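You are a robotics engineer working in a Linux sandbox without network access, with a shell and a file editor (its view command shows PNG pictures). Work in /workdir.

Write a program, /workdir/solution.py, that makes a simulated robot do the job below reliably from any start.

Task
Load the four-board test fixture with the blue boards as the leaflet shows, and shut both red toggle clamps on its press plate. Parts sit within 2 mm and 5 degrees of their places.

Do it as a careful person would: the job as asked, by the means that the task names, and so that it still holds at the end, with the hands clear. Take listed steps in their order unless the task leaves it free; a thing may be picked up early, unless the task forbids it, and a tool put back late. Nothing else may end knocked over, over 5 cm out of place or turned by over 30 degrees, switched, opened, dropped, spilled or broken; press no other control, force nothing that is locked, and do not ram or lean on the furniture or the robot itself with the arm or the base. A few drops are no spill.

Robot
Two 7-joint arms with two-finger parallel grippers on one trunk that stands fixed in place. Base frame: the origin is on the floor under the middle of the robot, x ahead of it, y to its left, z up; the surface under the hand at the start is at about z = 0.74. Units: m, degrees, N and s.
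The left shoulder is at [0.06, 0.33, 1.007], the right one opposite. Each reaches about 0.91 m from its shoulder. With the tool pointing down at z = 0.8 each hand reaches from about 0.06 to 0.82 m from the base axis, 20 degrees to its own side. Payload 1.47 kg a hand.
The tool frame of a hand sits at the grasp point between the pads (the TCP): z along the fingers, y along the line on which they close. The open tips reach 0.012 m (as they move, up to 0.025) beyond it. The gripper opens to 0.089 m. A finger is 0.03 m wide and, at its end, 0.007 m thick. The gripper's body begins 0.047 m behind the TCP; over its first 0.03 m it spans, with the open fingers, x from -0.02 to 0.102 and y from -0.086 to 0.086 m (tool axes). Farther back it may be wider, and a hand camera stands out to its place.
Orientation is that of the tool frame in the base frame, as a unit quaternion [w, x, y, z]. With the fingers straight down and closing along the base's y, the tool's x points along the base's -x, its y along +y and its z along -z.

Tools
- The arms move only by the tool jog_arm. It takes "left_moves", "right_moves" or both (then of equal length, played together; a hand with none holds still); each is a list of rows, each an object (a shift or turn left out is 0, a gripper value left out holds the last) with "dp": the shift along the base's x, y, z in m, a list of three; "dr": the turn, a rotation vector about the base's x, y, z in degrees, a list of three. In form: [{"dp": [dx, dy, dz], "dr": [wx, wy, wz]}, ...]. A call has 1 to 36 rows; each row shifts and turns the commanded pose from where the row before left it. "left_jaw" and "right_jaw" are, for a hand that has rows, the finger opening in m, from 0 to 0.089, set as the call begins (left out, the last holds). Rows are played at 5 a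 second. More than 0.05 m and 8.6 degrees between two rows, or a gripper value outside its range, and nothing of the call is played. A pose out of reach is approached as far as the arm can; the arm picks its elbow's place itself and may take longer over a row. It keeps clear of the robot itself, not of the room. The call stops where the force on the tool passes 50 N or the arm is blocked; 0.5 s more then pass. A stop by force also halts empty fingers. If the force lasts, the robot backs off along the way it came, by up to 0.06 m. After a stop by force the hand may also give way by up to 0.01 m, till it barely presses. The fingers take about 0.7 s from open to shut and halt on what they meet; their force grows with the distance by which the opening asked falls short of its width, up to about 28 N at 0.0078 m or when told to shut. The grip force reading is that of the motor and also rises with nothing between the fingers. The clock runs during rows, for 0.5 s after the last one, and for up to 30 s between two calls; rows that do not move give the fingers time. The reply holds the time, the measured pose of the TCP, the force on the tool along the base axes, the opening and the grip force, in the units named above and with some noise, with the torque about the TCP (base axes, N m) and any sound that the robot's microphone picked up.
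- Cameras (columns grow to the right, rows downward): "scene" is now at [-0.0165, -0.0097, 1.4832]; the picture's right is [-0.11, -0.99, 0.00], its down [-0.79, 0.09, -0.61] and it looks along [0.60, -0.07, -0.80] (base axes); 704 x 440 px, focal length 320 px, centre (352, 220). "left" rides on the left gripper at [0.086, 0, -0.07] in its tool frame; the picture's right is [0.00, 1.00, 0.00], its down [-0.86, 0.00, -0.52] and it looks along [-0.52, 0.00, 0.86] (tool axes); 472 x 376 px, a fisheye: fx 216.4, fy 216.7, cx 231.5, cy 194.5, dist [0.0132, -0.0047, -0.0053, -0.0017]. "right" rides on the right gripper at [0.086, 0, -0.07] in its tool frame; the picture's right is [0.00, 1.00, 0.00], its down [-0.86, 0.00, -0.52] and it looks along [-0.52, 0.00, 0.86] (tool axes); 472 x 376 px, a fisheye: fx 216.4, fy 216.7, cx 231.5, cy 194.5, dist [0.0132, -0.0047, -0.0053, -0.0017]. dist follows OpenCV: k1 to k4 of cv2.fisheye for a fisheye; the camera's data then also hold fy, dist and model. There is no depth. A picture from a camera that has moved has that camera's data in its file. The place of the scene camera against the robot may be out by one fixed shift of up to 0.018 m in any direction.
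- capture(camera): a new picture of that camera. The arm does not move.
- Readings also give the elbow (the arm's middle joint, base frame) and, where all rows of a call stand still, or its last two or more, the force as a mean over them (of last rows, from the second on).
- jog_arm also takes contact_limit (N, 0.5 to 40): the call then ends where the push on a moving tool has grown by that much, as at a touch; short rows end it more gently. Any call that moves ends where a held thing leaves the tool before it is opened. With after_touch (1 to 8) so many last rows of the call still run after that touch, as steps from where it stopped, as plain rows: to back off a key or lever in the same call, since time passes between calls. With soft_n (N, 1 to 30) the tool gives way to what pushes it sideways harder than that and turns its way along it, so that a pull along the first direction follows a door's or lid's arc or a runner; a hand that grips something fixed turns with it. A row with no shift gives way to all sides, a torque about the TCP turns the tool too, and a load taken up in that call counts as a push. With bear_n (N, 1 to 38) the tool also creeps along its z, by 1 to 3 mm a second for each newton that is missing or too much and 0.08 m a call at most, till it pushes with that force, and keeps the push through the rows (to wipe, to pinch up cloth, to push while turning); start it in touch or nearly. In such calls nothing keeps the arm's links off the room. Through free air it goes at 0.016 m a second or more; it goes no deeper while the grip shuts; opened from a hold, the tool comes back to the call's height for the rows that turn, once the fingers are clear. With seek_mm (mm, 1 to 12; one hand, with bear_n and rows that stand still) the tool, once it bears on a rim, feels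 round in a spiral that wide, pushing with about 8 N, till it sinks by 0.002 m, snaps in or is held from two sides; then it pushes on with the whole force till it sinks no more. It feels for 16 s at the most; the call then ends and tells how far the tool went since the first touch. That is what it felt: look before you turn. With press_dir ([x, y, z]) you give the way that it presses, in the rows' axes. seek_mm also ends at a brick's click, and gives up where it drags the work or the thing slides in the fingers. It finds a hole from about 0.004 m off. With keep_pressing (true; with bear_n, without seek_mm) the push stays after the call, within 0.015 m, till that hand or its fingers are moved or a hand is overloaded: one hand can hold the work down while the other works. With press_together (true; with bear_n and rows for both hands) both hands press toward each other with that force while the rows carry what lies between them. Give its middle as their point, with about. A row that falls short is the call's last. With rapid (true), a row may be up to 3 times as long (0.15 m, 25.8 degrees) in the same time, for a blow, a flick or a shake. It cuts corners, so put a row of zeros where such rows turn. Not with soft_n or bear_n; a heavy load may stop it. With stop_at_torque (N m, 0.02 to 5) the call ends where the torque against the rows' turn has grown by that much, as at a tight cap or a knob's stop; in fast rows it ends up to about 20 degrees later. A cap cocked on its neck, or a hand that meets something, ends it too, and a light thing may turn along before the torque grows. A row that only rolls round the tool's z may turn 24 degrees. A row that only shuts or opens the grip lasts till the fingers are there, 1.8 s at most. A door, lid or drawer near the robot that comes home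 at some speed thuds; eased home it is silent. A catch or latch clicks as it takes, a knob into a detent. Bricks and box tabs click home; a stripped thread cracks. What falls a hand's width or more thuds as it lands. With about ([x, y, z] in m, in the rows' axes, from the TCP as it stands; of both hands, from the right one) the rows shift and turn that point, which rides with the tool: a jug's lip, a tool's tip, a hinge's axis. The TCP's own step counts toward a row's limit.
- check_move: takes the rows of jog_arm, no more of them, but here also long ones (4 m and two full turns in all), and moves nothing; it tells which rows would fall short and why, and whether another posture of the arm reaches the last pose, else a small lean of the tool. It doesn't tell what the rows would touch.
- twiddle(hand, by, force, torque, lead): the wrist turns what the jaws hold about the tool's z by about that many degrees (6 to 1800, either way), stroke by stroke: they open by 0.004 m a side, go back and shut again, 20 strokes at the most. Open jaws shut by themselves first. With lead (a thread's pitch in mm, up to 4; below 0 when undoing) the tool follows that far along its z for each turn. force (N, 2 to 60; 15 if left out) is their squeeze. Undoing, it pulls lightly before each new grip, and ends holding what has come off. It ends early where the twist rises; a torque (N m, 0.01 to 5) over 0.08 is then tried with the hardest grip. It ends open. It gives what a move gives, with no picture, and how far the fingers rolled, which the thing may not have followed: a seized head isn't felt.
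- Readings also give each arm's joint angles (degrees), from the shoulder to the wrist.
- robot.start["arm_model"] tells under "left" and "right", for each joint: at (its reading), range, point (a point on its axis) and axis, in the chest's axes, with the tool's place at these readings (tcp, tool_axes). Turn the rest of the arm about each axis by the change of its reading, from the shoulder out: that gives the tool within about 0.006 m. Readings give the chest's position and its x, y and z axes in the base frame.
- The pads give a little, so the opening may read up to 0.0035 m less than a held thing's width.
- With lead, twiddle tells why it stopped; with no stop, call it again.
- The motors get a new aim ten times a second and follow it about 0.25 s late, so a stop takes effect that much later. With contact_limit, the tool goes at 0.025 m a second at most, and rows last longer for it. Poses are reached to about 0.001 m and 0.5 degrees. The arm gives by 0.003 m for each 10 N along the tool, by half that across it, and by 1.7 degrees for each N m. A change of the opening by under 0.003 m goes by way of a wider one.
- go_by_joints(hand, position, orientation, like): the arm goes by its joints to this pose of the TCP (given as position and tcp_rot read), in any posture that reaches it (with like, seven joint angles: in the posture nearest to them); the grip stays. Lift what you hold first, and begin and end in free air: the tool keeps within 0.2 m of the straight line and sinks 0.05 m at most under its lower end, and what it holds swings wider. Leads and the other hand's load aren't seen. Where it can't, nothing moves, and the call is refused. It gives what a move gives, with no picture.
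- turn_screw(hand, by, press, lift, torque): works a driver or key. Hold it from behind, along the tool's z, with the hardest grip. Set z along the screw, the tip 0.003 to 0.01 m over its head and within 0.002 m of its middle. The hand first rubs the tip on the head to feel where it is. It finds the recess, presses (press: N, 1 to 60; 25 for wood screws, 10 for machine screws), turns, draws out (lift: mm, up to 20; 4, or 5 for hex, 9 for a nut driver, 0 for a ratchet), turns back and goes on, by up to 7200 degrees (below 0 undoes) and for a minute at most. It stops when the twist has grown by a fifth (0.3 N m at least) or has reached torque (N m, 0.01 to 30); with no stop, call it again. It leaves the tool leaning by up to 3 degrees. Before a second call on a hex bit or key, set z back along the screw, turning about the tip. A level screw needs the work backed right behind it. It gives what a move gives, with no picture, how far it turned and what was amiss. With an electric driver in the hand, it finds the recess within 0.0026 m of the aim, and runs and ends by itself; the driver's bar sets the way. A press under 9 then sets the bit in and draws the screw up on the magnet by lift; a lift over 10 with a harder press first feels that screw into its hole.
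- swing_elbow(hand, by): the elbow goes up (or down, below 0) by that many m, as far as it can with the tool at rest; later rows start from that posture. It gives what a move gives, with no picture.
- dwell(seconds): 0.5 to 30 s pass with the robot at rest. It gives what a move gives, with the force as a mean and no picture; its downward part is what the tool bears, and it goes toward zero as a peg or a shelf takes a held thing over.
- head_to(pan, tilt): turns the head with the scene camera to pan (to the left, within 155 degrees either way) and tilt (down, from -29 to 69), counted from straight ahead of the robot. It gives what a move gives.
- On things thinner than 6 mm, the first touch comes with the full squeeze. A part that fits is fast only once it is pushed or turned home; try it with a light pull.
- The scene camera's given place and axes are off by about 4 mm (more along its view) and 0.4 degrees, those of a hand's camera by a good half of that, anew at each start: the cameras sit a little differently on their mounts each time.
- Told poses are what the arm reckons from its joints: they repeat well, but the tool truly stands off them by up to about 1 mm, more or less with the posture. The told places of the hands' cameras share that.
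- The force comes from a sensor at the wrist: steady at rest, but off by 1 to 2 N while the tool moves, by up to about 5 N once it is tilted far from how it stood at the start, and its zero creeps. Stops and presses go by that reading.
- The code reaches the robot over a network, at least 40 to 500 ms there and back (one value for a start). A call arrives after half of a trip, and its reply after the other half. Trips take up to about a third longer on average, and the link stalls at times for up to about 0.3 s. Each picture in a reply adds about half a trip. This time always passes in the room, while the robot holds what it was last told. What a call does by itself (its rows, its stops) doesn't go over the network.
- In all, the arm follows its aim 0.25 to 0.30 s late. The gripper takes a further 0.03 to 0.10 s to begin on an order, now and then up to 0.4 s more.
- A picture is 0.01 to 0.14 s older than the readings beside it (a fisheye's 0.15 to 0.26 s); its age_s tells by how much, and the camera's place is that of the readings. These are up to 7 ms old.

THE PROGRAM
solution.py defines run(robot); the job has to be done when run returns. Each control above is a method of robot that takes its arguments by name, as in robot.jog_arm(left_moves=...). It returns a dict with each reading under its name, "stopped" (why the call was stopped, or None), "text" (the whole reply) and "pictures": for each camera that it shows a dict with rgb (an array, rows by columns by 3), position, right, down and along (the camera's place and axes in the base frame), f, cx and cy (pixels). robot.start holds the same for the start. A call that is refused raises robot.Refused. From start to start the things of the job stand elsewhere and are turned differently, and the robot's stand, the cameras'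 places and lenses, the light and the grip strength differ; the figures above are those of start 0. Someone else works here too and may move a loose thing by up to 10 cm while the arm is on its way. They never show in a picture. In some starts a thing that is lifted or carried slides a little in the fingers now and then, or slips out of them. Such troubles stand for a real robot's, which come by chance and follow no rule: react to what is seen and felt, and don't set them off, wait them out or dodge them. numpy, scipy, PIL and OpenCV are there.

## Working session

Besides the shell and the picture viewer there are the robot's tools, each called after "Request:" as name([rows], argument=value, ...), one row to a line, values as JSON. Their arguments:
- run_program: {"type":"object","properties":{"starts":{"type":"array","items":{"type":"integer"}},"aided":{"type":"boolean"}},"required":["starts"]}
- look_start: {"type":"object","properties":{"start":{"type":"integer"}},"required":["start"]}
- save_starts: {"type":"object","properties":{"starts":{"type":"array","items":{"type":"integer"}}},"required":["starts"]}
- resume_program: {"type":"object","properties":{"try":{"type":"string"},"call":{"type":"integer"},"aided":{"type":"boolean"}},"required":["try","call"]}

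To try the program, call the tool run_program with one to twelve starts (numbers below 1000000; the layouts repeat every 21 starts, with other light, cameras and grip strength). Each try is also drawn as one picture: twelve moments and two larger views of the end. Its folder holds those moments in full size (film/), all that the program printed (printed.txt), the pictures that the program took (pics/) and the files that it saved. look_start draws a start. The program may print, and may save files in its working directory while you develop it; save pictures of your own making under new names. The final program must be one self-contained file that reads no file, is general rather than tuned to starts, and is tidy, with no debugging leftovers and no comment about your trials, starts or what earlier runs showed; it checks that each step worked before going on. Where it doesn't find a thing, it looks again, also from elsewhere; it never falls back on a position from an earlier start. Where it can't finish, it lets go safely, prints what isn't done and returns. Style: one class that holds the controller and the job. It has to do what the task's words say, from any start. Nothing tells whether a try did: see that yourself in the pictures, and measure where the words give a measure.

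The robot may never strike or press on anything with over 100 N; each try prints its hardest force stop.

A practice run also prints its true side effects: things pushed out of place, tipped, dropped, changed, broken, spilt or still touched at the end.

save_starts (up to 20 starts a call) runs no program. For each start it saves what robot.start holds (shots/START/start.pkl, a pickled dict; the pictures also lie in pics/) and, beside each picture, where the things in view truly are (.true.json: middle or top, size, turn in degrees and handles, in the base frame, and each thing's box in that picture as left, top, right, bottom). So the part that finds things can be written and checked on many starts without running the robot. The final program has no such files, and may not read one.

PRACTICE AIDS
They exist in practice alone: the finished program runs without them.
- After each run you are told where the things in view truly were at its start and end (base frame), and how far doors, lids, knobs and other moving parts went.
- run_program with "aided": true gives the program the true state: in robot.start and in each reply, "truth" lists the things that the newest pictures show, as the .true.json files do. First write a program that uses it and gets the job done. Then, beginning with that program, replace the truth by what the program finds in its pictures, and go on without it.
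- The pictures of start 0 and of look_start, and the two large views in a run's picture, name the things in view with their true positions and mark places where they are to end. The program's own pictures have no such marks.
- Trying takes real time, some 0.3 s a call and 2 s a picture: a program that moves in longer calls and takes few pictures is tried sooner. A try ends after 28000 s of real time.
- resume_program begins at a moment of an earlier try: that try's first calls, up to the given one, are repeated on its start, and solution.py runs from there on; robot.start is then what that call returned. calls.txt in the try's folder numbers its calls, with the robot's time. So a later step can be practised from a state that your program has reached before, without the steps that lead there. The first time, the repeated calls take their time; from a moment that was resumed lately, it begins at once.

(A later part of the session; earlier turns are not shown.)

```bash
cd /workdir && cat src/a_geom.py src/b_vision.py
```

```text
from types import SimpleNamespace

import cv2
import numpy as np
from scipy import ndimage
from scipy.spatial.transform import Rotation

# ------------------------------------------------------------------ poses and boxes

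UP = np.array([0.0, 0.0, 1.0])


def pose(position=(0, 0, 0), rotation=None):
    result = np.eye(4)
    result[:3, 3] = position
    if rotation is not None:
        result[:3, :3] = rotation
    return result


def turn(axis, degrees):
    return pose(rotation=Rotation.from_euler(axis, degrees, degrees=True).as_matrix())


def shift(x=0.0, y=0.0, z=0.0):
    return pose((x, y, z))


def twist(six):
    return pose(six[:3], Rotation.from_rotvec(six[3:]).as_matrix())


def inverse(frame):
    return pose(-frame[:3, :3].T @ frame[:3, 3], frame[:3, :3].T)


def apply(frame, points):
    return np.asarray(points) @ frame[:3, :3].T + frame[:3, 3]


def unit(vectors):
    return vectors / (np.linalg.norm(vectors, axis=-1, keepdims=True) + 1e-12)


def rotation_between(start, end):
    """Rotation vector in the base frame, in degrees."""
    return np.degrees(Rotation.from_matrix(end[:3, :3] @ start[:3, :3].T).as_rotvec())


def gap(a, b):
    """Distance and angle between two poses."""
    return np.linalg.norm(a[:3, 3] - b[:3, 3]), np.linalg.norm(rotation_between(a, b))


def blend(a, b, part):
    spin = Rotation.from_rotvec(np.radians(rotation_between(a, b)) * part).as_matrix()
    return pose(a[:3, 3] + (b[:3, 3] - a[:3, 3]) * part, spin @ a[:3, :3])


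def heading(frame):
    return np.degrees(np.arctan2(frame[1, 0], frame[0, 0]))


def lean(frame):
    return np.degrees(np.arccos(np.clip(frame[2, 2], -1, 1)))


def box(x, y, z):
    """A box as (pose, half sizes), from its span along each axis; one number n means -n to n."""
    spans = np.array([(-s, s) if np.isscalar(s) else sorted(s) for s in (x, y, z)], float)
    return pose(spans.mean(1)), (spans[:, 1] - spans[:, 0]) / 2


def placed(frame, boxes, grow=0.0):
    return [(frame @ middle, half + grow) for middle, half in boxes]


def hidden(points, eye, boxes):
    """Which points are hidden from the eye by one of the boxes."""
    result = np.zeros(len(points), bool)
    for middle, half in boxes:
        into = inverse(middle)
        start = apply(into, points)
        way = apply(into, eye) - start
        way[np.abs(way) < 1e-9] = 1e-9
        low, high = (-half - start) / way, (half - start) / way
        enter, leave = np.minimum(low, high).max(1), np.maximum(low, high).min(1)
        result |= (np.maximum(enter, 0) + 0.004 < np.minimum(leave, 1))
    return result


# ------------------------------------------------------------------ the gripper

def finger_reach(width):
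    """How far the finger tips stand beyond the TCP at this opening."""
    return 0.0252 - 2.1 * max(width - 0.01, 0) ** 2


def finger_boxes(width):
    tip, inner, boxes = finger_reach(width), width / 2, []
    for side in (-1, 1):
        boxes += [box(0.015, (side * inner, side * (inner + 0.007)), (tip - 0.042, tip)),
                  box(0.010, (side * inner, side * (inner + 0.0135)), (tip - 0.05, tip - 0.009)),
                  box(0.016, (side * inner, side * (inner + 0.026)), (tip - 0.08, tip - 0.04)),
                  box(0.008, (side * inner, side * (0.055 + 0.36 * width)), (tip - 0.1, tip - 0.052))]
    return boxes


PALM = [box((-0.024, 0.030), 0.052, (-0.10, -0.047))]
WRIST = [box(0.04, 0.052, (-0.16, -0.10)), box((-0.06, -0.03), 0.017, (-0.125, -0.08)),
         box((0.07, 0.11), 0.014, (-0.102, -0.066)), box((0.03, 0.075), 0.006, (-0.13, -0.085)),
         box(0.055, 0.055, (-0.30, -0.16))]
DOWN = turn('y', 180)
CAMERA = pose((0.086, 0, -0.07)) @ turn('y', -31.1) @ turn('z', 90)


# ------------------------------------------------------------------ pictures

def make_view(picture, mount=np.eye(4), blockers=()):
    """A picture with its camera; mount corrects the camera's told place."""
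    left, _, right = np.linalg.svd(np.array([picture[k] for k in ('right', 'down', 'along')], float).T)
    told = pose(picture['position'], left @ right)
    rgb = np.asarray(picture['rgb'], np.float32)
    rows, columns = rgb.shape[:2]
    level = np.median(rgb[rows // 8:rows * 2 // 3, columns // 5:-columns // 5].mean(2))
    return SimpleNamespace(
        told=told, frame=told @ mount, rgb=rgb / max(level, 30.0), blockers=list(blockers),
        focal=np.array([picture['f'], picture.get('fy', picture['f'])], float),
        centre=np.array([picture['cx'], picture['cy']], float), dist=picture.get('dist'))


def lens_gain(view, angle):
    return 1 + np.polyval(list(view.dist[::-1]) + [0], angle * angle)


def project(view, points, frame=None):
    local = apply(inverse(view.frame if frame is None else frame), points)
    if view.dist is None:
        return view.centre + view.focal * local[..., :2] / np.maximum(local[..., 2:], 1e-6)
    radius = np.linalg.norm(local[..., :2], axis=-1, keepdims=True) + 1e-12
    angle = np.minimum(np.arctan2(radius, local[..., 2:]), 1.4)
    return view.centre + view.focal * local[..., :2] * angle * lens_gain(view, angle) / radius


def in_picture(view, pixels, border=6):
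    size = np.array(view.rgb.shape[1::-1])
    inside = np.all((pixels > border) & (pixels < size - 1 - border), -1)
    if view.dist is not None:
        inside &= np.linalg.norm(pixels - view.centre, axis=-1) < size[0] / 2 - 4 - border
    return inside


def in_sight(view, points, blockers=()):
    return in_picture(view, project(view, points)) & ~hidden(points, view.frame[:3, 3], [*view.blockers, *blockers])


def sample(image, pixels):
    flat = pixels.reshape(-1, 2).astype(np.float32)
    rows = np.resize(flat, (len(flat) // 1000 + 1, 1000, 2))
    values = cv2.remap(image, rows, None, cv2.INTER_LINEAR, borderMode=cv2.BORDER_REPLICATE)
    return values.reshape(-1, image.shape[2])[:len(flat)].reshape(*pixels.shape[:-1], -1)


# ------------------------------------------------------------------ edge models
# An edge is a row of: point, tangent, the normals of its two faces, the colour weights by which its inner side
# stands out (zero: any change of colour), and whether it shows only as an outline of its body.

def line(start, end, face, outward, colour, outline=False, spacing=0.004):
    start, end = np.array(start, float), np.array(end, float)
    count = max(2, int(round(np.linalg.norm(end - start) / spacing)))
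    points = start + np.outer((np.arange(count) + 0.75) / (count + 0.5), end - start)
    rest = np.r_[unit(end - start), face, outward, colour, outline]
    return np.c_[points, np.tile(rest, (count, 1))]


def rectangle(x, y, z, colour, spacing=0.004, facing=1):
    middle, half = box(x, y, (z, z))
    corners = middle[:3, 3] + half * np.array([(-1, -1, 0), (1, -1, 0), (1, 1, 0), (-1, 1, 0), (-1, -1, 0)])
    return np.vstack([line(a, b, facing * UP, np.cross(unit(b - a), UP), colour, False, spacing)
                      for a, b in zip(corners, corners[1:])])


def circle(x, y, z, radius, colour, count=12, facing=1):
    angles = np.arange(count) * 2 * np.pi / count
    outward = np.c_[np.cos(angles), np.sin(angles), np.zeros(count)]
    return np.c_[(x, y, z) + radius * outward, np.cross(UP, outward), np.tile(facing * UP, (count, 1)), outward,
                 np.tile(np.r_[colour, 0], (count, 1))]


def outline(body, colour, spacing=0.004):
    """The twelve edges of a box, each of which counts where it bounds the box in the picture."""
    middle, half = body
    edges, axes = [], np.eye(3)
    for along in range(3):
        for first in (-1, 1):
            for second in (-1, 1):
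                a, b = first * axes[along - 1], second * axes[along - 2]
                at, reach = middle[:3, 3] + (a + b) * half, axes[along] * half
                edges.append(line(at - reach, at + reach, a, b, colour, True, spacing))
    return np.vstack(edges)


def turned(profile, colour, facets=24):
    """The edges of a body turned about z, from its radii and heights; each counts where it bounds the body."""
    corners = np.array([(radius, 0, height) for radius, height in profile])
    faces = unit(np.cross((0, 1, 0), np.diff(corners, axis=0)))
    half = turn('z', 180 / facets)[:3, :3]
    edges = [line(a, b, half @ face, face @ half, colour, True, 0.002)
             for a, b, face in zip(corners[1:-2], corners[2:-1], faces[1:])]
    edges += [[np.r_[corner, 0, 1, 0, a, b, colour, True]] for corner, a, b in zip(corners[1:-1], faces, faces[1:])]
    edges = np.vstack(edges)
    return np.vstack([np.c_[apply(turn('z', angle), edges[:, :12].reshape(-1, 4, 3)).reshape(-1, 12), edges[:, 12:]]
                      for angle in np.arange(facets) * 360 / facets])


def visible_edges(model, frame, view, blockers=()):
    """The model's edges that show in the view: their rows, pixels and outward directions in the picture."""
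    eye = apply(inverse(frame), view.frame[:3, 3])
    edges = model.edges(eye) if callable(model.edges) else model.edges
    toward = unit(eye - edges[:, :3])
    first, second = (toward * edges[:, 6:9]).sum(1), (toward * edges[:, 9:12]).sum(1)
    edges = edges[np.where(edges[:, 15] > 0, first * second < 0, first > 0.15)]
    edges = edges[~hidden(edges[:, :3], eye, model.solids)]
    edges = edges[in_sight(view, apply(frame, edges[:, :3]), blockers)]
    points = edges[:, :3]
    pixels = project(view, apply(frame, points))
    along = unit(project(view, apply(frame, points + 1e-4 * edges[:, 3:6])) - pixels)
    outward = edges[:, 9:12] + edges[:, 6:9] * edges[:, 15:]
    across = along[:, ::-1] * (1, -1)
    side = ((project(view, apply(frame, points + 1e-4 * outward)) - pixels) * across).sum(1)
    return edges, pixels, across * np.sign(side)[:, None]


def contrast(change, colour):
    """How strongly a change of colour from inside to outside fits an edge's weights."""
    return np.where(colour.any(-1), -(change * colour).sum(-1), 2.5 * np.linalg.norm(change, axis=-1))


def match_edges(model, frame, view, reach, blockers=()):
    """Looks across each visible edge for its place in the picture."""
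    edges, pixels, across = visible_edges(model, frame, view, blockers)
    if not len(edges):
        return SimpleNamespace(view=view, points=edges[:, :3], pixels=pixels, across=across, strength=np.zeros(0))
    steps = np.arange(-reach - 3, reach + 3.01, 0.5)
    spots = pixels[:, None] + steps[:, None] * across[:, None]
    sideways = across[:, None, ::-1] * (1, -1)
    profile = np.mean([sample(view.rgb, spots + s * sideways) for s in (-1, 0, 1)], 0)
    change = ndimage.gaussian_filter1d(profile, 1.4, axis=1, order=1, mode='nearest') * 6
    response = contrast(change, edges[:, None, 12:15])
    peak = (response >= np.roll(response, 1, 1)) & (response >= np.roll(response, -1, 1)) & (np.abs(steps) <= reach)
    merit = np.where(peak, np.minimum(response, 1.5) * np.exp(-0.5 * (steps / reach) ** 2), 0)
    best, row = np.clip(merit.argmax(1), 1, len(steps) - 2), np.arange(len(edges))
    before, at, after = (response[row, best + k] for k in (-1, 0, 1))
    offset = steps[best] + 0.25 * np.clip((after - before) / np.maximum(2 * at - before - after, 1e-6), -1, 1)
    return SimpleNamespace(view=view, points=edges[:, :3], pixels=pixels + offset[:, None] * across, across=across,
                           strength=np.where(merit.max(1) > 0, at, 0))


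def fit(model, frame, views, freedom, reaches=(4, 3, 2, 1.5), blockers=(), mount_freedom=None):
    """Moves the model till its edges lie on those of the pictures.

    freedom is the doubt about the first guess along and about the model's axes (m, degrees). With mount_freedom
    the camera's mount is fitted too. quality is the share of the visible edges that were found in place.
    """
    doubt = np.array([*freedom, *(mount_freedom or ())], float).reshape(-1, 3)
    doubt[1::2] = np.radians(doubt[1::2])
    doubt = doubt.ravel()
    state, starts = np.zeros(len(doubt)), [view.frame for view in views]

    def unpack(x):
        x = x * doubt
        return frame @ twist(x[:6]), twist(x[6:]) if mount_freedom else np.eye(4)

    def misses(x):
        moved, mount = unpack(x)
        return np.concatenate([((project(m.view, apply(moved, m.points), start @ mount) - m.pixels) * m.across).sum(1)
                               for m, start in zip(matches, starts)])

    for reach in reaches:
        moved, mount = unpack(state)
        matches = [match_edges(model, moved, SimpleNamespace(**{**vars(view), 'frame': view.frame @ mount}), reach,
                               blockers) for view in views]
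        strength = np.concatenate([m.strength for m in matches])
        if len(strength) < 12:
            return SimpleNamespace(frame=frame, mount=np.eye(4), quality=0.0, count=0)
        trust = np.clip((strength - 0.1) / 0.5, 0, 1)
        miss = misses(state)
        slope = np.array([(misses(state + 1e-3 * e) - miss) / 1e-3 for e in np.eye(len(state))]).T
        step = np.zeros(len(state))
        for width in (reach, reach / 2, reach / 3, reach / 4, reach / 4):
            weight = trust / (1 + ((miss + slope @ step) / width) ** 2) ** 2
            step = -np.linalg.solve(slope.T @ (slope * weight[:, None]) + np.eye(len(state)),
                                    slope.T @ (weight * miss) + state)
        state = state + step
    found = (np.abs(misses(state)) < 0.8) & (strength > 0.2)
    moved, mount = unpack(state)
    return SimpleNamespace(frame=moved, mount=mount, quality=found.mean(), count=int(found.sum()))


def sweep(model, frames, views, radius, blockers=()):
    """Slides each of the poses over the bench within the radius; gives (score, pose), the best first."""
    per_pixel = min(np.linalg.norm(v.frame[:3, 3] - frames[0][:3, 3]) / v.focal[0] for v in views)
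    ticks = np.linspace(-radius, radius, 2 * min(int(np.ceil(radius / (2 * per_pixel))), 10) + 1)
    moves = np.stack(np.meshgrid(ticks, ticks), -1).reshape(-1, 2)
    blur = max(1.3, 0.6 * (ticks[1] - ticks[0]) / per_pixel)
    slopes = [np.dstack(np.gradient(cv2.GaussianBlur(v.rgb, (0, 0), blur), axis=(1, 0))) * 2.5 * blur for v in views]
    results = []
    for frame in frames:
        total, count = np.zeros(len(moves)), 20
        for view, slope in zip(views, slopes):
            edges, pixels, across = visible_edges(model, frame, view, blockers)
            if not len(edges):
                continue
            points = apply(frame, edges[:, :3])
            drift = np.stack([(project(view, points + 1e-3 * e) - pixels) / 1e-3 for e in np.eye(3)[:2]])
            spots = pixels + np.tensordot(moves, drift, 1)
            change = (sample(slope[..., :3], spots) * across[:, :1] + sample(slope[..., 3:], spots) * across[:, 1:])
            total += np.clip(contrast(change, edges[:, 12:15]), -0.6, 0.6).sum(1)
            count += len(edges)
        results.append((total.max() / count, shift(*moves[total.argmax()]) @ frame))
    return sorted(results, key=lambda result: -result[0])
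```

```bash
cd /workdir && cat src/c_models.py src/d_arm.py
```

```text
# ------------------------------------------------------------------ the parts
# Each part has x along its length, y toward the back of the fixture and its origin in the middle of its underside;
# the fixture's origin is in the middle of its top.

LIGHT, BLUE, BROWN, GOLD, CLEAR, GREY, RED, ANY = np.array(
    [(0.8, 0.8, 0.8), (-1.5, -1.5, 3), (3, -3, 0), (2, 2, -4), (0, -7, 7), (4, -3, 0), (3, -1.5, -1.5), (0, 0, 0)], float)
DARK = -LIGHT
SIDES = (-1, 1)
BENCH_HEIGHT, FIXTURE_HEIGHT = 0.74, 0.042
FIXTURE_TOP = BENCH_HEIGHT + FIXTURE_HEIGHT
BUSHES = [(side * 0.106, 0.052) for side in SIDES]
SLOTS = [(side * 0.052, row * 0.031) for row in (1, -1) for side in SIDES]
SLOT_HEIGHT = 0.011
POST_LENGTH, BUSH_DEPTH = 0.0725, 0.0175
END_FOR_END = shift(z=POST_LENGTH) @ turn('x', 180)
SOCKETS = [shift(side * 0.025, 0, 0.004) for side in SIDES]
CLAMP_PIVOT, CLAMP_OPEN = (0.135, 0.045), 58.0


def grasps(roll, width, opening, low, high, tilts, cost=0.0):
    """Ways to pinch an upright body in a part's middle between two heights, as tool poses in the part's frame."""
    pad = np.array([(x, 0, finger_reach(width) - z) for x in np.linspace(-0.015, 0.015, 31)
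                    for z in np.linspace(0, 0.04, 41)])
    result = []
    for side in (0, 180):
        for tilt in tilts:
            spin = turn('z', roll + side) @ turn('y', 180 + tilt)
            touch = apply(spin, pad)
            rise = low - touch[:, 2].min()
            x, y, _ = touch[touch[:, 2] + rise < high].mean(0)
            result.append(SimpleNamespace(tool=shift(-x, -y, rise) @ spin, width=width, opening=opening, cost=cost))
    return result


def rim_grasps(roll, width, length):
    """Ways to pinch a card by two of its edges from its underside, as tool poses in its frame."""
    result = []
    for side in (0, 180):
        for tilt in range(-90, 91, 15):
            along = (0.02 - length / 2) * np.sin(np.radians(tilt))
            bite = 0.003 + 0.006 * np.cos(np.radians(tilt)) ** 2
            tool = turn('z', roll + side) @ shift(along) @ turn('y', tilt) @ shift(z=bite - finger_reach(width))
            result.append(SimpleNamespace(tool=tool, width=width, opening=width + 0.016, cost=2))
    return result


def fixture_model():
    edges = [rectangle((x - 0.002, x + 0.002), (y - 0.002, y + 0.002), 0, GOLD, 0.01)[::2]
             for x in 0.008 * (np.arange(16) - 7.5) for y in (-0.008, 0, 0.008)]
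    edges.append(rectangle(0.1588, 0.0838, 0, GREY, 0.008))
    solids = []
    for side, (x, y) in zip(SIDES, BUSHES):
        inner, outer, half, top = side * 0.1236, side * 0.162, 0.0197, 0.0375
        solids += [box((inner, outer), half, (0, top)), box((inner, side * 0.21), 0.012, (top, 0.11))]
        edges += [circle(x, y, 0, 0.009, GOLD, 16), circle(x, y, 0, 0.0048, DARK, 16),
                  line((inner, -half, 0), (inner, half, 0), (-side, 0, 0), -UP, DARK, True)]
        for end in SIDES:
            foot, face = (inner, end * half, 0), (0, end, 0)
            edges += [line(foot, (inner, end * half, top), (-side, 0, 0), face, DARK, True),
                      line(foot, (side * 0.155, end * half, 0), face, -UP, DARK, True)]
    return SimpleNamespace(name='fixture', edges=np.vstack(edges), solids=solids)


def leaflet_model():
    slope = turn('x', -30)
    face, rise = -slope[:3, 1], slope[:3, 2]
    corners = [np.array([side * 0.21, 0, 0.005]) for side in SIDES]
    edges = [line(*corners, face, -rise, LIGHT, False, 0.01)]
    edges += [line(corner, corner + 0.17 * rise, face, (side, 0, 0), LIGHT, False, 0.005)
              for side, corner in zip(SIDES, corners)]
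    return SimpleNamespace(name='leaflet', edges=np.vstack(edges), solids=[],
                           bulk=placed(shift(z=0.005) @ slope, [box(0.213, (-0.002, 0.1), (-0.006, 0.31))]))


def holder_model():
    body = box(0.045, 0.016, (0, 0.0192))
    posts = [box((side * 0.019, side * 0.031), 0.006, (0, 0.077)) for side in SIDES]
    return SimpleNamespace(name='post holder', edges=outline(body, DARK), solids=[body] + posts, count=1, mark=0.015,
                           bulk=[body, box(0.061, 0.009, (0, 0.006))], turns=range(0, 180, 6))


def post_along(middle, way):
    """The pose of a post with its middle here and its tip this way; its x points down as far as it can."""
    across = unit(np.cross(way, (1e-6, 0, -1)))
    return pose(middle - way * POST_LENGTH / 2, np.c_[np.cross(across, way), across, way])


def post_middle(frame):
    return apply(frame, POST_LENGTH / 2 * UP)


def post_model():
    edges = turned([(0, 0.0004), (0.0048, 0.0004), (0.0048, 0.066), (0.0022, POST_LENGTH), (0, POST_LENGTH)], ANY)
    lying = post_along(0.005 * UP, np.array([1.0, 0, 0]))
    sideways = {-0.03: [0], -0.015: (0, 15, 30), 0.0: (0, 15, 30), 0.021: (0, 15, 30, 38, 45), 0.03: [0]}
    flat = [(shift(x), grasp) for x, tilts in sideways.items()
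            for grasp in grasps(0, 0.01, 0.028, 0.0013, 0.006, tilts, cost=1 + 20 * abs(x))]
    flat += [(shift(y=y), grasp) for y, tilts in ((-0.01, [0]), (0, range(-30, 31, 15)), (0.01, [0]))
             for grasp in grasps(90, POST_LENGTH, 0.087, 0.0013, 0.0075, tilts, cost=2.5)]
    for offset, grasp in flat:
        grasp.tool = inverse(lying) @ offset @ grasp.tool
    return SimpleNamespace(
        name='guide post', edges=edges, solids=[], bulk=[box(0.005, 0.005, (0, POST_LENGTH))], count=2,
        grasps=grasps(0, 0.010, 0.026, 0.043, 0.068, range(-48, 49, 6))[:17] + [grasp for _, grasp in flat],
        spins=[turn('z', angle) for angle in range(0, 360, 15)], rests=[shift(), lying],
        seats=[shift(x, y, -BUSH_DEPTH) for x, y in BUSHES], entry=[(0, 0, BUSH_DEPTH + 0.03), (0, 0, BUSH_DEPTH + 0.021)])


def nest_model():
    grip = box(0.0055, 0.0253, (0.005, 0.025))
    edges = [rectangle(0.12, 0.07, 0.005, BROWN, 0.008), outline(grip, 0.5 * DARK - 0.7 * BROWN),
             rectangle(0.0202, (-0.067, -0.057), 0.005, LIGHT)]
    edges += [circle(x, y, 0.005, 0.0051, -BROWN, 16) for x, y in BUSHES]
    edges += [circle(x + i * 0.029, y + j * 0.016, SLOT_HEIGHT, 0.00415, LIGHT)
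              for x, y in SLOTS for i in SIDES for j in SIDES]
    return SimpleNamespace(
        name='probe nest', edges=np.vstack(edges), solids=[grip], count=1, mark=0.018, turns=range(0, 360, 4),
        bulk=[box(0.12, 0.07, (0, 0.005)), box(0.085, 0.051, (0.005, SLOT_HEIGHT)), grip],
        grasps=grasps(90, 0.011, 0.022, 0.009, 0.025, range(-35, 36, 5)), spins=[shift()], rests=[shift()],
        seats=[shift()], entry=[(0, -0.11, 0.068), (0, 0, 0.068)])


def board_model():
    card = box(0.035, 0.022, (0, 0.0016))
    relay, plug = box(0.0119, 0.008, (0.0016, 0.0173)), box(0.0201, (0.0136, 0.0206), (0.0016, 0.0075))
    edges = [rectangle(0.035, 0.022, 0.0016, BLUE, 0.003), outline(relay, 0.5 * DARK - 0.7 * BLUE, 0.003),
             rectangle(0.0201, (0.0136, 0.0206), 0.0075, LIGHT, 0.003), rectangle(0.035, 0.022, 0, BLUE, 0.003, -1)]
    for side in SIDES:
        edges += [circle(side * 0.029, -0.016, 0.0016, 0.0039, 0.6 * GOLD, 16),
                  circle(side * 0.029, -0.016, 0.0016, 0.0022, 1.5 * DARK, 10),
                  circle(side * 0.029, -0.016, 0, 0.002, -BLUE, 6, -1)]
    tilts = range(-42, 43, 7)
    by_relay = grasps(0, 0.016, 0.028, 0.0096, 0.0173, tilts) + grasps(90, 0.0238, 0.036, 0.0096, 0.0173, tilts)
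    tipped = [shift(z=half * np.sin(np.radians(angle))) @ turn(axis, side * angle)
              for axis, half, angle in (('y', 0.035, 68), ('x', 0.022, 58)) for side in SIDES]
    return SimpleNamespace(
        name='board', edges=np.vstack(edges), solids=[relay, plug, card], count=4, mark=0.003, turns=range(0, 360, 10),
        bulk=[card, plug, relay], spins=[shift()], rests=[shift(), shift(z=0.0173) @ turn('x', 180)], tipped=tipped,
        grasps=by_relay + rim_grasps(0, 0.044, 0.07) + rim_grasps(90, 0.07, 0.044),
        seats=[shift(x, y, SLOT_HEIGHT) for x, y in SLOTS], entry=[(0, 0, 0.02), (0, 0, 0.011)])


def plate_model():
    sheet, bar = box(0.1198, 0.0698, (0.027, 0.035)), box(0.0444, 0.0067, (0.0518, 0.0637))
    stems = [box((side * 0.0337, side * 0.0445), 0.0062, (0.035, 0.0518)) for side in SIDES]
    screws = [(side * 0.108, y) for side in SIDES for y in (-0.0558, 0.028)]
    legs = [box((x - 0.004, x + 0.004), (y - 0.004, y + 0.004), (0, 0.027)) for x, y in screws]
    edges = [outline(sheet, CLEAR, 0.008), outline(bar, DARK)] + [outline(stem, DARK) for stem in stems]
    edges += [circle(x, y, 0.0358, 0.0036, ANY, 10) for x, y in screws]
    edges += [circle(x, y, 0.035, 0.00585, ANY, 12) for x, y in BUSHES]
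    edges += [circle(x + side * 0.022, y - 0.003, 0.027, 0.0037, 1.5 * LIGHT, 10) for x, y in SLOTS for side in SIDES]
    return SimpleNamespace(
        name='press plate', edges=np.vstack(edges), solids=[bar] + stems, count=1, mark=0.055, turns=range(0, 360, 4),
        bulk=[sheet, box(0.078, 0.038, (0.0076, 0.027)), *legs, *stems, bar],
        grasps=grasps(0, 0.0134, 0.034, 0.041, 0.0637, range(-35, 36, 5)), spins=[shift()], rests=[shift()],
        seats=[shift(z=0.005)], entry=[(0, -0.11, 0.035), (0, 0, 0.035)])


def lever_model():
    """The red grip of a clamp, with z from its pivot to its end."""
    def edges(eye):
        toward = unit(eye * (1, 1, 0))
        sideways = np.cross(UP, toward)
        return np.vstack([line(0.0068 * side * sideways + 0.05 * UP, 0.0072 * side * sideways + 0.074 * UP, toward,
                               side * sideways, RED, False, 0.002) for side in SIDES])

    return SimpleNamespace(name='clamp lever', edges=edges, solids=[], bulk=[box(0.007, 0.007, (0, 0.081))],
                           grasps=grasps(0, 0.013, 0.032, 0.056, 0.08, range(-50, 51, 10)))


FIXTURE, LEAFLET, HOLDER, LEVER = fixture_model(), leaflet_model(), holder_model(), lever_model()
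PARTS = POST, NEST, BOARD, PLATE = post_model(), nest_model(), board_model(), plate_model()


def lever_frame(side, angle):
    """The pose of a clamp's lever in the fixture's frame, opened by this angle."""
    return turn('z', 90 - 90 * side) @ shift(CLAMP_PIVOT[0], 0, CLAMP_PIVOT[1]) @ turn('y', angle)


def clamp_boxes(side, shut):
    """The clamp without its lever."""
    base = [box((0.1236, 0.162), 0.0197, (0, 0.0375)), box((0.128, 0.158), 0.009, (0.0375, 0.064))]
    if shut:
        bar = [box((0.096, 0.15), 0.006, (0.052, 0.064)), box((0.1, 0.116), 0.008, (0.04, 0.078))]
    else:
        bar = [box((0.139, 0.151), 0.006, (0.05, 0.107)), box((0.122, 0.168), 0.008, (0.087, 0.103))]
    return placed(turn('z', 90 - 90 * side), base + bar)


BENCH = box(0.61, (-0.445, 0.35), (-0.2, -FIXTURE_HEIGHT))
BODY = box(0.163, 0.088, (-FIXTURE_HEIGHT, 0))
CORE = box(0.158, 0.083, (-FIXTURE_HEIGHT, -0.002))
RACK = box(0.2, (-0.157, -0.107), (-FIXTURE_HEIGHT, -0.033))
LOAD_SPACE = box(0.125, 0.078, (0, 0.1))
FENCE_DISTANCE = 0.61
FENCE, WALL = box((FENCE_DISTANCE, 0.7), 1, 1), box(1, (0.36, 0.5), 1)
STATION = [BENCH, BODY, RACK, FENCE, WALL, box(0.182, 0.012, (-FIXTURE_HEIGHT, -0.035))]


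# ------------------------------------------------------------------ the arms

def make_arm(description, chest):
    axes = unit(np.array(description['axis'], float)) @ chest[:3, :3].T
    points = apply(chest, description['point'])
    return SimpleNamespace(
        at=np.radians(description['at']), limits=np.radians(description['range']), axes=axes, points=points,
        cross=np.cross(np.eye(3), axes[:, None]), shoulder=points[0],
        tool=chest @ pose(description['tcp'], np.array(description['tool_axes'], float).T))


def forward(arm, joints):
    """For rows of joint angles: the tool's poses, and the axes and points of the joints."""
    frames = np.tile(np.eye(4), (len(joints), 1, 1))
    axes, points = np.zeros((2, len(joints), 7, 3))
    for k in range(7):
        axes[:, k] = frames[:, :3, :3] @ arm.axes[k]
        points[:, k] = frames[:, :3, :3] @ arm.points[k] + frames[:, :3, 3]
        angle, cross = (joints[:, k] - arm.at[k])[:, None, None], arm.cross[k]
        step = np.tile(np.eye(4), (len(joints), 1, 1))
        step[:, :3, :3] += np.sin(angle) * cross + (1 - np.cos(angle)) * (cross @ cross)
        step[:, :3, 3] = arm.points[k] - step[:, :3, :3] @ arm.points[k]
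        frames = frames @ step
    return frames @ arm.tool, axes, points


def nudge(arm, joints, targets, free=np.ones(7)):
    """The least step of the free joints (radians) toward the poses, and how far off the tool was before it."""
    frames, axes, points = forward(arm, joints)
    spin = Rotation.from_matrix(targets[:, :3, :3] @ frames[:, :3, :3].transpose(0, 2, 1)).as_rotvec()
    miss = np.c_[targets[:, :3, 3] - frames[:, :3, 3], 0.3 * spin]
    slope = np.concatenate([np.cross(axes, frames[:, None, :3, 3] - points), 0.3 * axes], 2) * free[:, None]
    step = (slope @ np.linalg.solve(slope.transpose(0, 2, 1) @ slope + 1e-4 * np.eye(6), miss[..., None]))[..., 0]
    return step / np.maximum(1, np.abs(step).max(1, keepdims=True) / 0.4), np.linalg.norm(miss, axis=1)


def leeway(arm, joints):
    """How far the joints stay within their comfortable bounds (degrees), and the links off the room (mm)."""
    elbow, _, wrist, flange = np.moveaxis(forward(arm, np.radians(joints))[2][:, 3:], 1, 0)
    links = np.stack([(elbow + 3 * wrist) / 4, wrist, (wrist + flange) / 2, flange], 1)
    peaks = np.linalg.norm(links[:, :, None] - arm.peaks, axis=-1).min((1, 2))
    room = np.c_[elbow[:, 1] - arm.fence - 0.135, wrist[:, 1] - arm.fence - 0.115, peaks - 0.092,
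                 wrist[:, 2] - BENCH_HEIGHT - 0.11]
    return np.c_[joints[:, 3] - 35, 160 - joints[:, 3], 100 - np.abs(joints[:, 4]), joints[:, 5] - 5,
                 166 - np.abs(joints[:, 6]), 100 - np.abs(joints[:, 0]), 1000 * room]


def solve(arm, targets, slack=0):
    """Joint angles (degrees) that reach the poses with the elbow up, and their strain (inf: out of bounds)."""
    targets = np.asarray(targets)
    wrists = targets[:, :3, 3] - 0.25 * targets[:, :3, 2] - arm.shoulder
    joints = np.tile(np.radians([0.0, 20, 0, 95, 0, 65, 0]), (len(targets), 1))
    joints[:, 0] = np.arctan2(wrists[:, 1], wrists[:, 0]) * np.sign(arm.axes[0, 2])
    local = np.einsum('nji,nj->ni', forward(arm, joints)[0][:, :3, :3], targets[:, :3, 0])
    joints[:, 6] = np.arctan2(local[:, 1], local[:, 0]) * np.sign(arm.axes[6] @ arm.tool[:3, 2])
    for _ in range(18):
        step, miss = nudge(arm, joints, targets, np.arange(7) != 2)
        joints += step
        joints[:, 3] = np.clip(joints[:, 3], np.radians(28), np.radians(175))
    joints = (np.degrees(joints) + 180) % 360 - 180
    spare = leeway(arm, joints)
    strain = (np.clip(1 - spare / 25, 0, None) ** 2).sum(1)
    return joints, np.where((miss < 5e-4) & (spare.min(1) > -slack), strain, np.inf)


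def follow(arm, joints, tools):
    """The joint angles (degrees) through which the robot, moving them as little as it can, takes the tool."""
    joints, result = np.radians([joints]), []
    for tool in tools:
        for _ in range(3):
            joints = joints + nudge(arm, joints, tool[None])[0]
        result.append(np.degrees(joints[0]))
    return np.array(result)


def unfold(arm, tools, level):
    """Tool poses, turned by level, as rows of position, tilt (a rotation vector) and roll the way the wrist can go."""
    frames = np.array(tools) @ level
    axes = np.cross(-UP, frames[:, :3, 2])
    tilts = unit(axes) * np.arctan2(np.linalg.norm(axes, axis=1), -frames[:, 2, 2])[:, None]
    rest = DOWN[:3, :3] @ Rotation.from_rotvec(-tilts).as_matrix() @ frames[:, :3, :3]
    rolls = np.arctan2(rest[:, 1, 0], rest[:, 0, 0])
    wrist = np.radians(solve(arm, tools)[0][:, 6]) * np.sign(arm.axes[6] @ arm.tool[:3, 2])
    rolls += 2 * np.pi * np.round((wrist - wrist[0] - rolls + rolls[0]) / (2 * np.pi))
    return np.c_[frames[:, :3, 3], tilts, rolls]


def stretch(first, last, level, step, degrees):
    """Evenly spaced tool poses from after the first unfolded pose to the last."""
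    change = last - first
    angle = np.degrees(np.linalg.norm(change[3:6]) + abs(change[6]))
    count = int(np.ceil(max(np.linalg.norm(change[:3]) / step, angle / degrees, 1e-6)))
    states = first + np.outer(np.arange(1, count + 1) / count, change)
    frames = np.tile(np.eye(4), (count, 1, 1))
    frames[:, :3, 3] = states[:, :3]
    frames[:, :3, :3] = (Rotation.from_rotvec(states[:, 3:6]).as_matrix() @ DOWN[:3, :3]
                         @ Rotation.from_rotvec(states[:, 6:] * UP).as_matrix())
    return list(frames @ level.T)


# ------------------------------------------------------------------ keeping clear

HOVER = 0.045
CORNERS = np.array([(x, y, z) for x in SIDES for y in SIDES for z in SIDES], float)
EXITS = [UP] + [UP + slope * turn('z', a)[:3, 0] for slope in (0.35, 0.8) for a in range(0, 360, 45)]


def solid(boxes, wire=False):
    """Boxes as arrays, with their corners or, for a wire frame, with points along their edges too."""
    points = [apply(middle, CORNERS * half) for middle, half in boxes]
    if wire:
        points += [apply(middle, outline(box(*half), ANY, 0.01)[:, :3]) for middle, half in boxes]
    points = np.vstack(points)
    return SimpleNamespace(into=np.array([inverse(middle)[:3] for middle, _ in boxes]).transpose(1, 0, 2),
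                           halves=np.array([half for _, half in boxes], np.float32).T[..., None],
                           points=np.vstack([points.T, np.ones(len(points))]).astype(np.float32))


def distance(body, frame, other):
    """The least distance, along a box's axes, from the body's points at this pose to the other's boxes."""
    local = ((other.into.reshape(-1, 4) @ frame).astype(np.float32) @ body.points).reshape(3, -1, body.points.shape[1])
    local = np.abs(local, out=local)
    local -= other.halves
    return float(local.max(0).min())


def clearance(tool, body, room):
    return min(distance(body, tool, room), distance(room, inverse(tool), body))


def underside(frame, body):
    return (frame[2] @ body.points).min()


def tightness(spare):
    return 2.5 * max(0, 1 - spare / 0.008) ** 2 if spare > 0.001 else np.inf


def under(point, boxes, margin):
    """Whether the point, seen from above, lies in one of the boxes."""
    return hidden(np.array([point - UP * 0.3]), point + UP * 0.1, placed(np.eye(4), boxes, margin))[0]


def gripper(width, load=()):
    return solid([*finger_boxes(width), *PALM, *WRIST, *load], wire=True)


def open_exits(arm, tool):
    """The ways up from the pose along which the arm stays within its bounds."""
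    strains = solve(arm, [shift(*way * HOVER) @ tool for way in EXITS], slack=6)[1]
    return [way for way, strain in zip(EXITS, strains) if np.isfinite(strain)] or EXITS


def way_out(tool, body, room, rise, exits=EXITS):
    """The steepest way up from the pose that stays clear: its direction, and its least clearance."""
    best = UP, -np.inf
    for way in exits:
        spare = np.inf
        for height in np.arange(0.015, rise + 0.01, 0.015):
            spare = min(spare, clearance(shift(*way * height) @ tool, body, room))
            if spare < best[1]:
                break
        if spare > best[1] + 0.001:
            best = way, spare
        if spare > 0.008:
            break
    return best


def route(arm, start, goal, body, room, floor, in_hand=None, pace=0.035, detour=None):
    """The lowest clear way between two poses that stays above the floor, as rows of poses; None if there is none.

    A held thing that is level at both ends stays level. The detour is a shift to begin with, if that is possible.
    """
    level = np.eye(4)
    if in_hand is not None and max(lean(start @ in_hand), lean(goal @ in_hand)) < 20:
        level = pose(rotation=in_hand[:3, :3]) @ DOWN
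    ends = [(end[:3, 3], clearance(end, body, room) - 0.001) for end in (start, goal)]
    lowest = floor + max(end[2, 3] - underside(end, body) for end in (start, goal))
    first, last = unfold(arm, [start, goal], level)
    outs = [way_out(end, body, room, 0.12, open_exits(arm, end))[0] for end in (start, goal)]
    front = np.array([-0.12, 0, 0, 0, 0, 0, 0])
    excused = 0 if np.isfinite(solve(arm, [start], slack=4)[1][0]) else 6

    def clear(a, b, margin):
        return all(clearance(tool, body, room) > min(
            margin, *(spare + max(0, np.linalg.norm(tool[:2, 3] - at[:2]) - 0.03) / 10 for at, spare in ends))
            for tool in stretch(a, b, level, 0.012, 7))

    def ways():
        near = (np.abs(last - first) < (0.05, 0.05, 1, 0.5, 0.5, 1, 0.7)).all()
        if near or (detour is None and min(first[2], last[2]) > lowest):
            yield first, last
        for height in lowest + np.array([0, 0.015, 0.03, 0.05, 0.07, 0.1, 0.13, 0.17, 0.22]):
            a, b = (end + np.r_[out * max(height - end[2], 0), 0, 0, 0, 0] for end, out in zip((first, last), outs))
            if detour is not None:
                yield first, a, a + np.r_[detour, 0, 0, 0, 0], b, last
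                yield first, a, np.r_[a[:3] + detour, b[3:]], b, last
            for middle in ([], [np.r_[a[:3], b[3:]]], [b + front], [a + front], [a + front, b + front]):
                yield first, a, *middle, b, last

    for margin, way in ((margin, way) for margin in (0.012, 0.006, 0.003) for way in ways()):
        legs = [(a, b) for a, b in zip(way, way[1:]) if np.abs(b - a).max() > 1e-4]
        if all(clear(a, b, margin) for a, b in legs):
            rows = [tool for a, b in legs for tool in stretch(a, b, level, pace, 8) + stretch(b, b, level, 1, 1)] + [goal]
            joints, strain = solve(arm, rows[min(excused, len(rows) - 1):], slack=8)
            if np.isfinite(strain).all() and np.abs(np.diff(joints, axis=0)).max(initial=0) < 45:
                return rows
    return None


def viewpoint(point, away, spin):
    """The tool's pose with this orientation that shows the point in the free part of its camera's picture."""
    return shift(*point - apply(spin @ CAMERA, away * unit(np.array([0, -0.22, 1])))) @ spin
```

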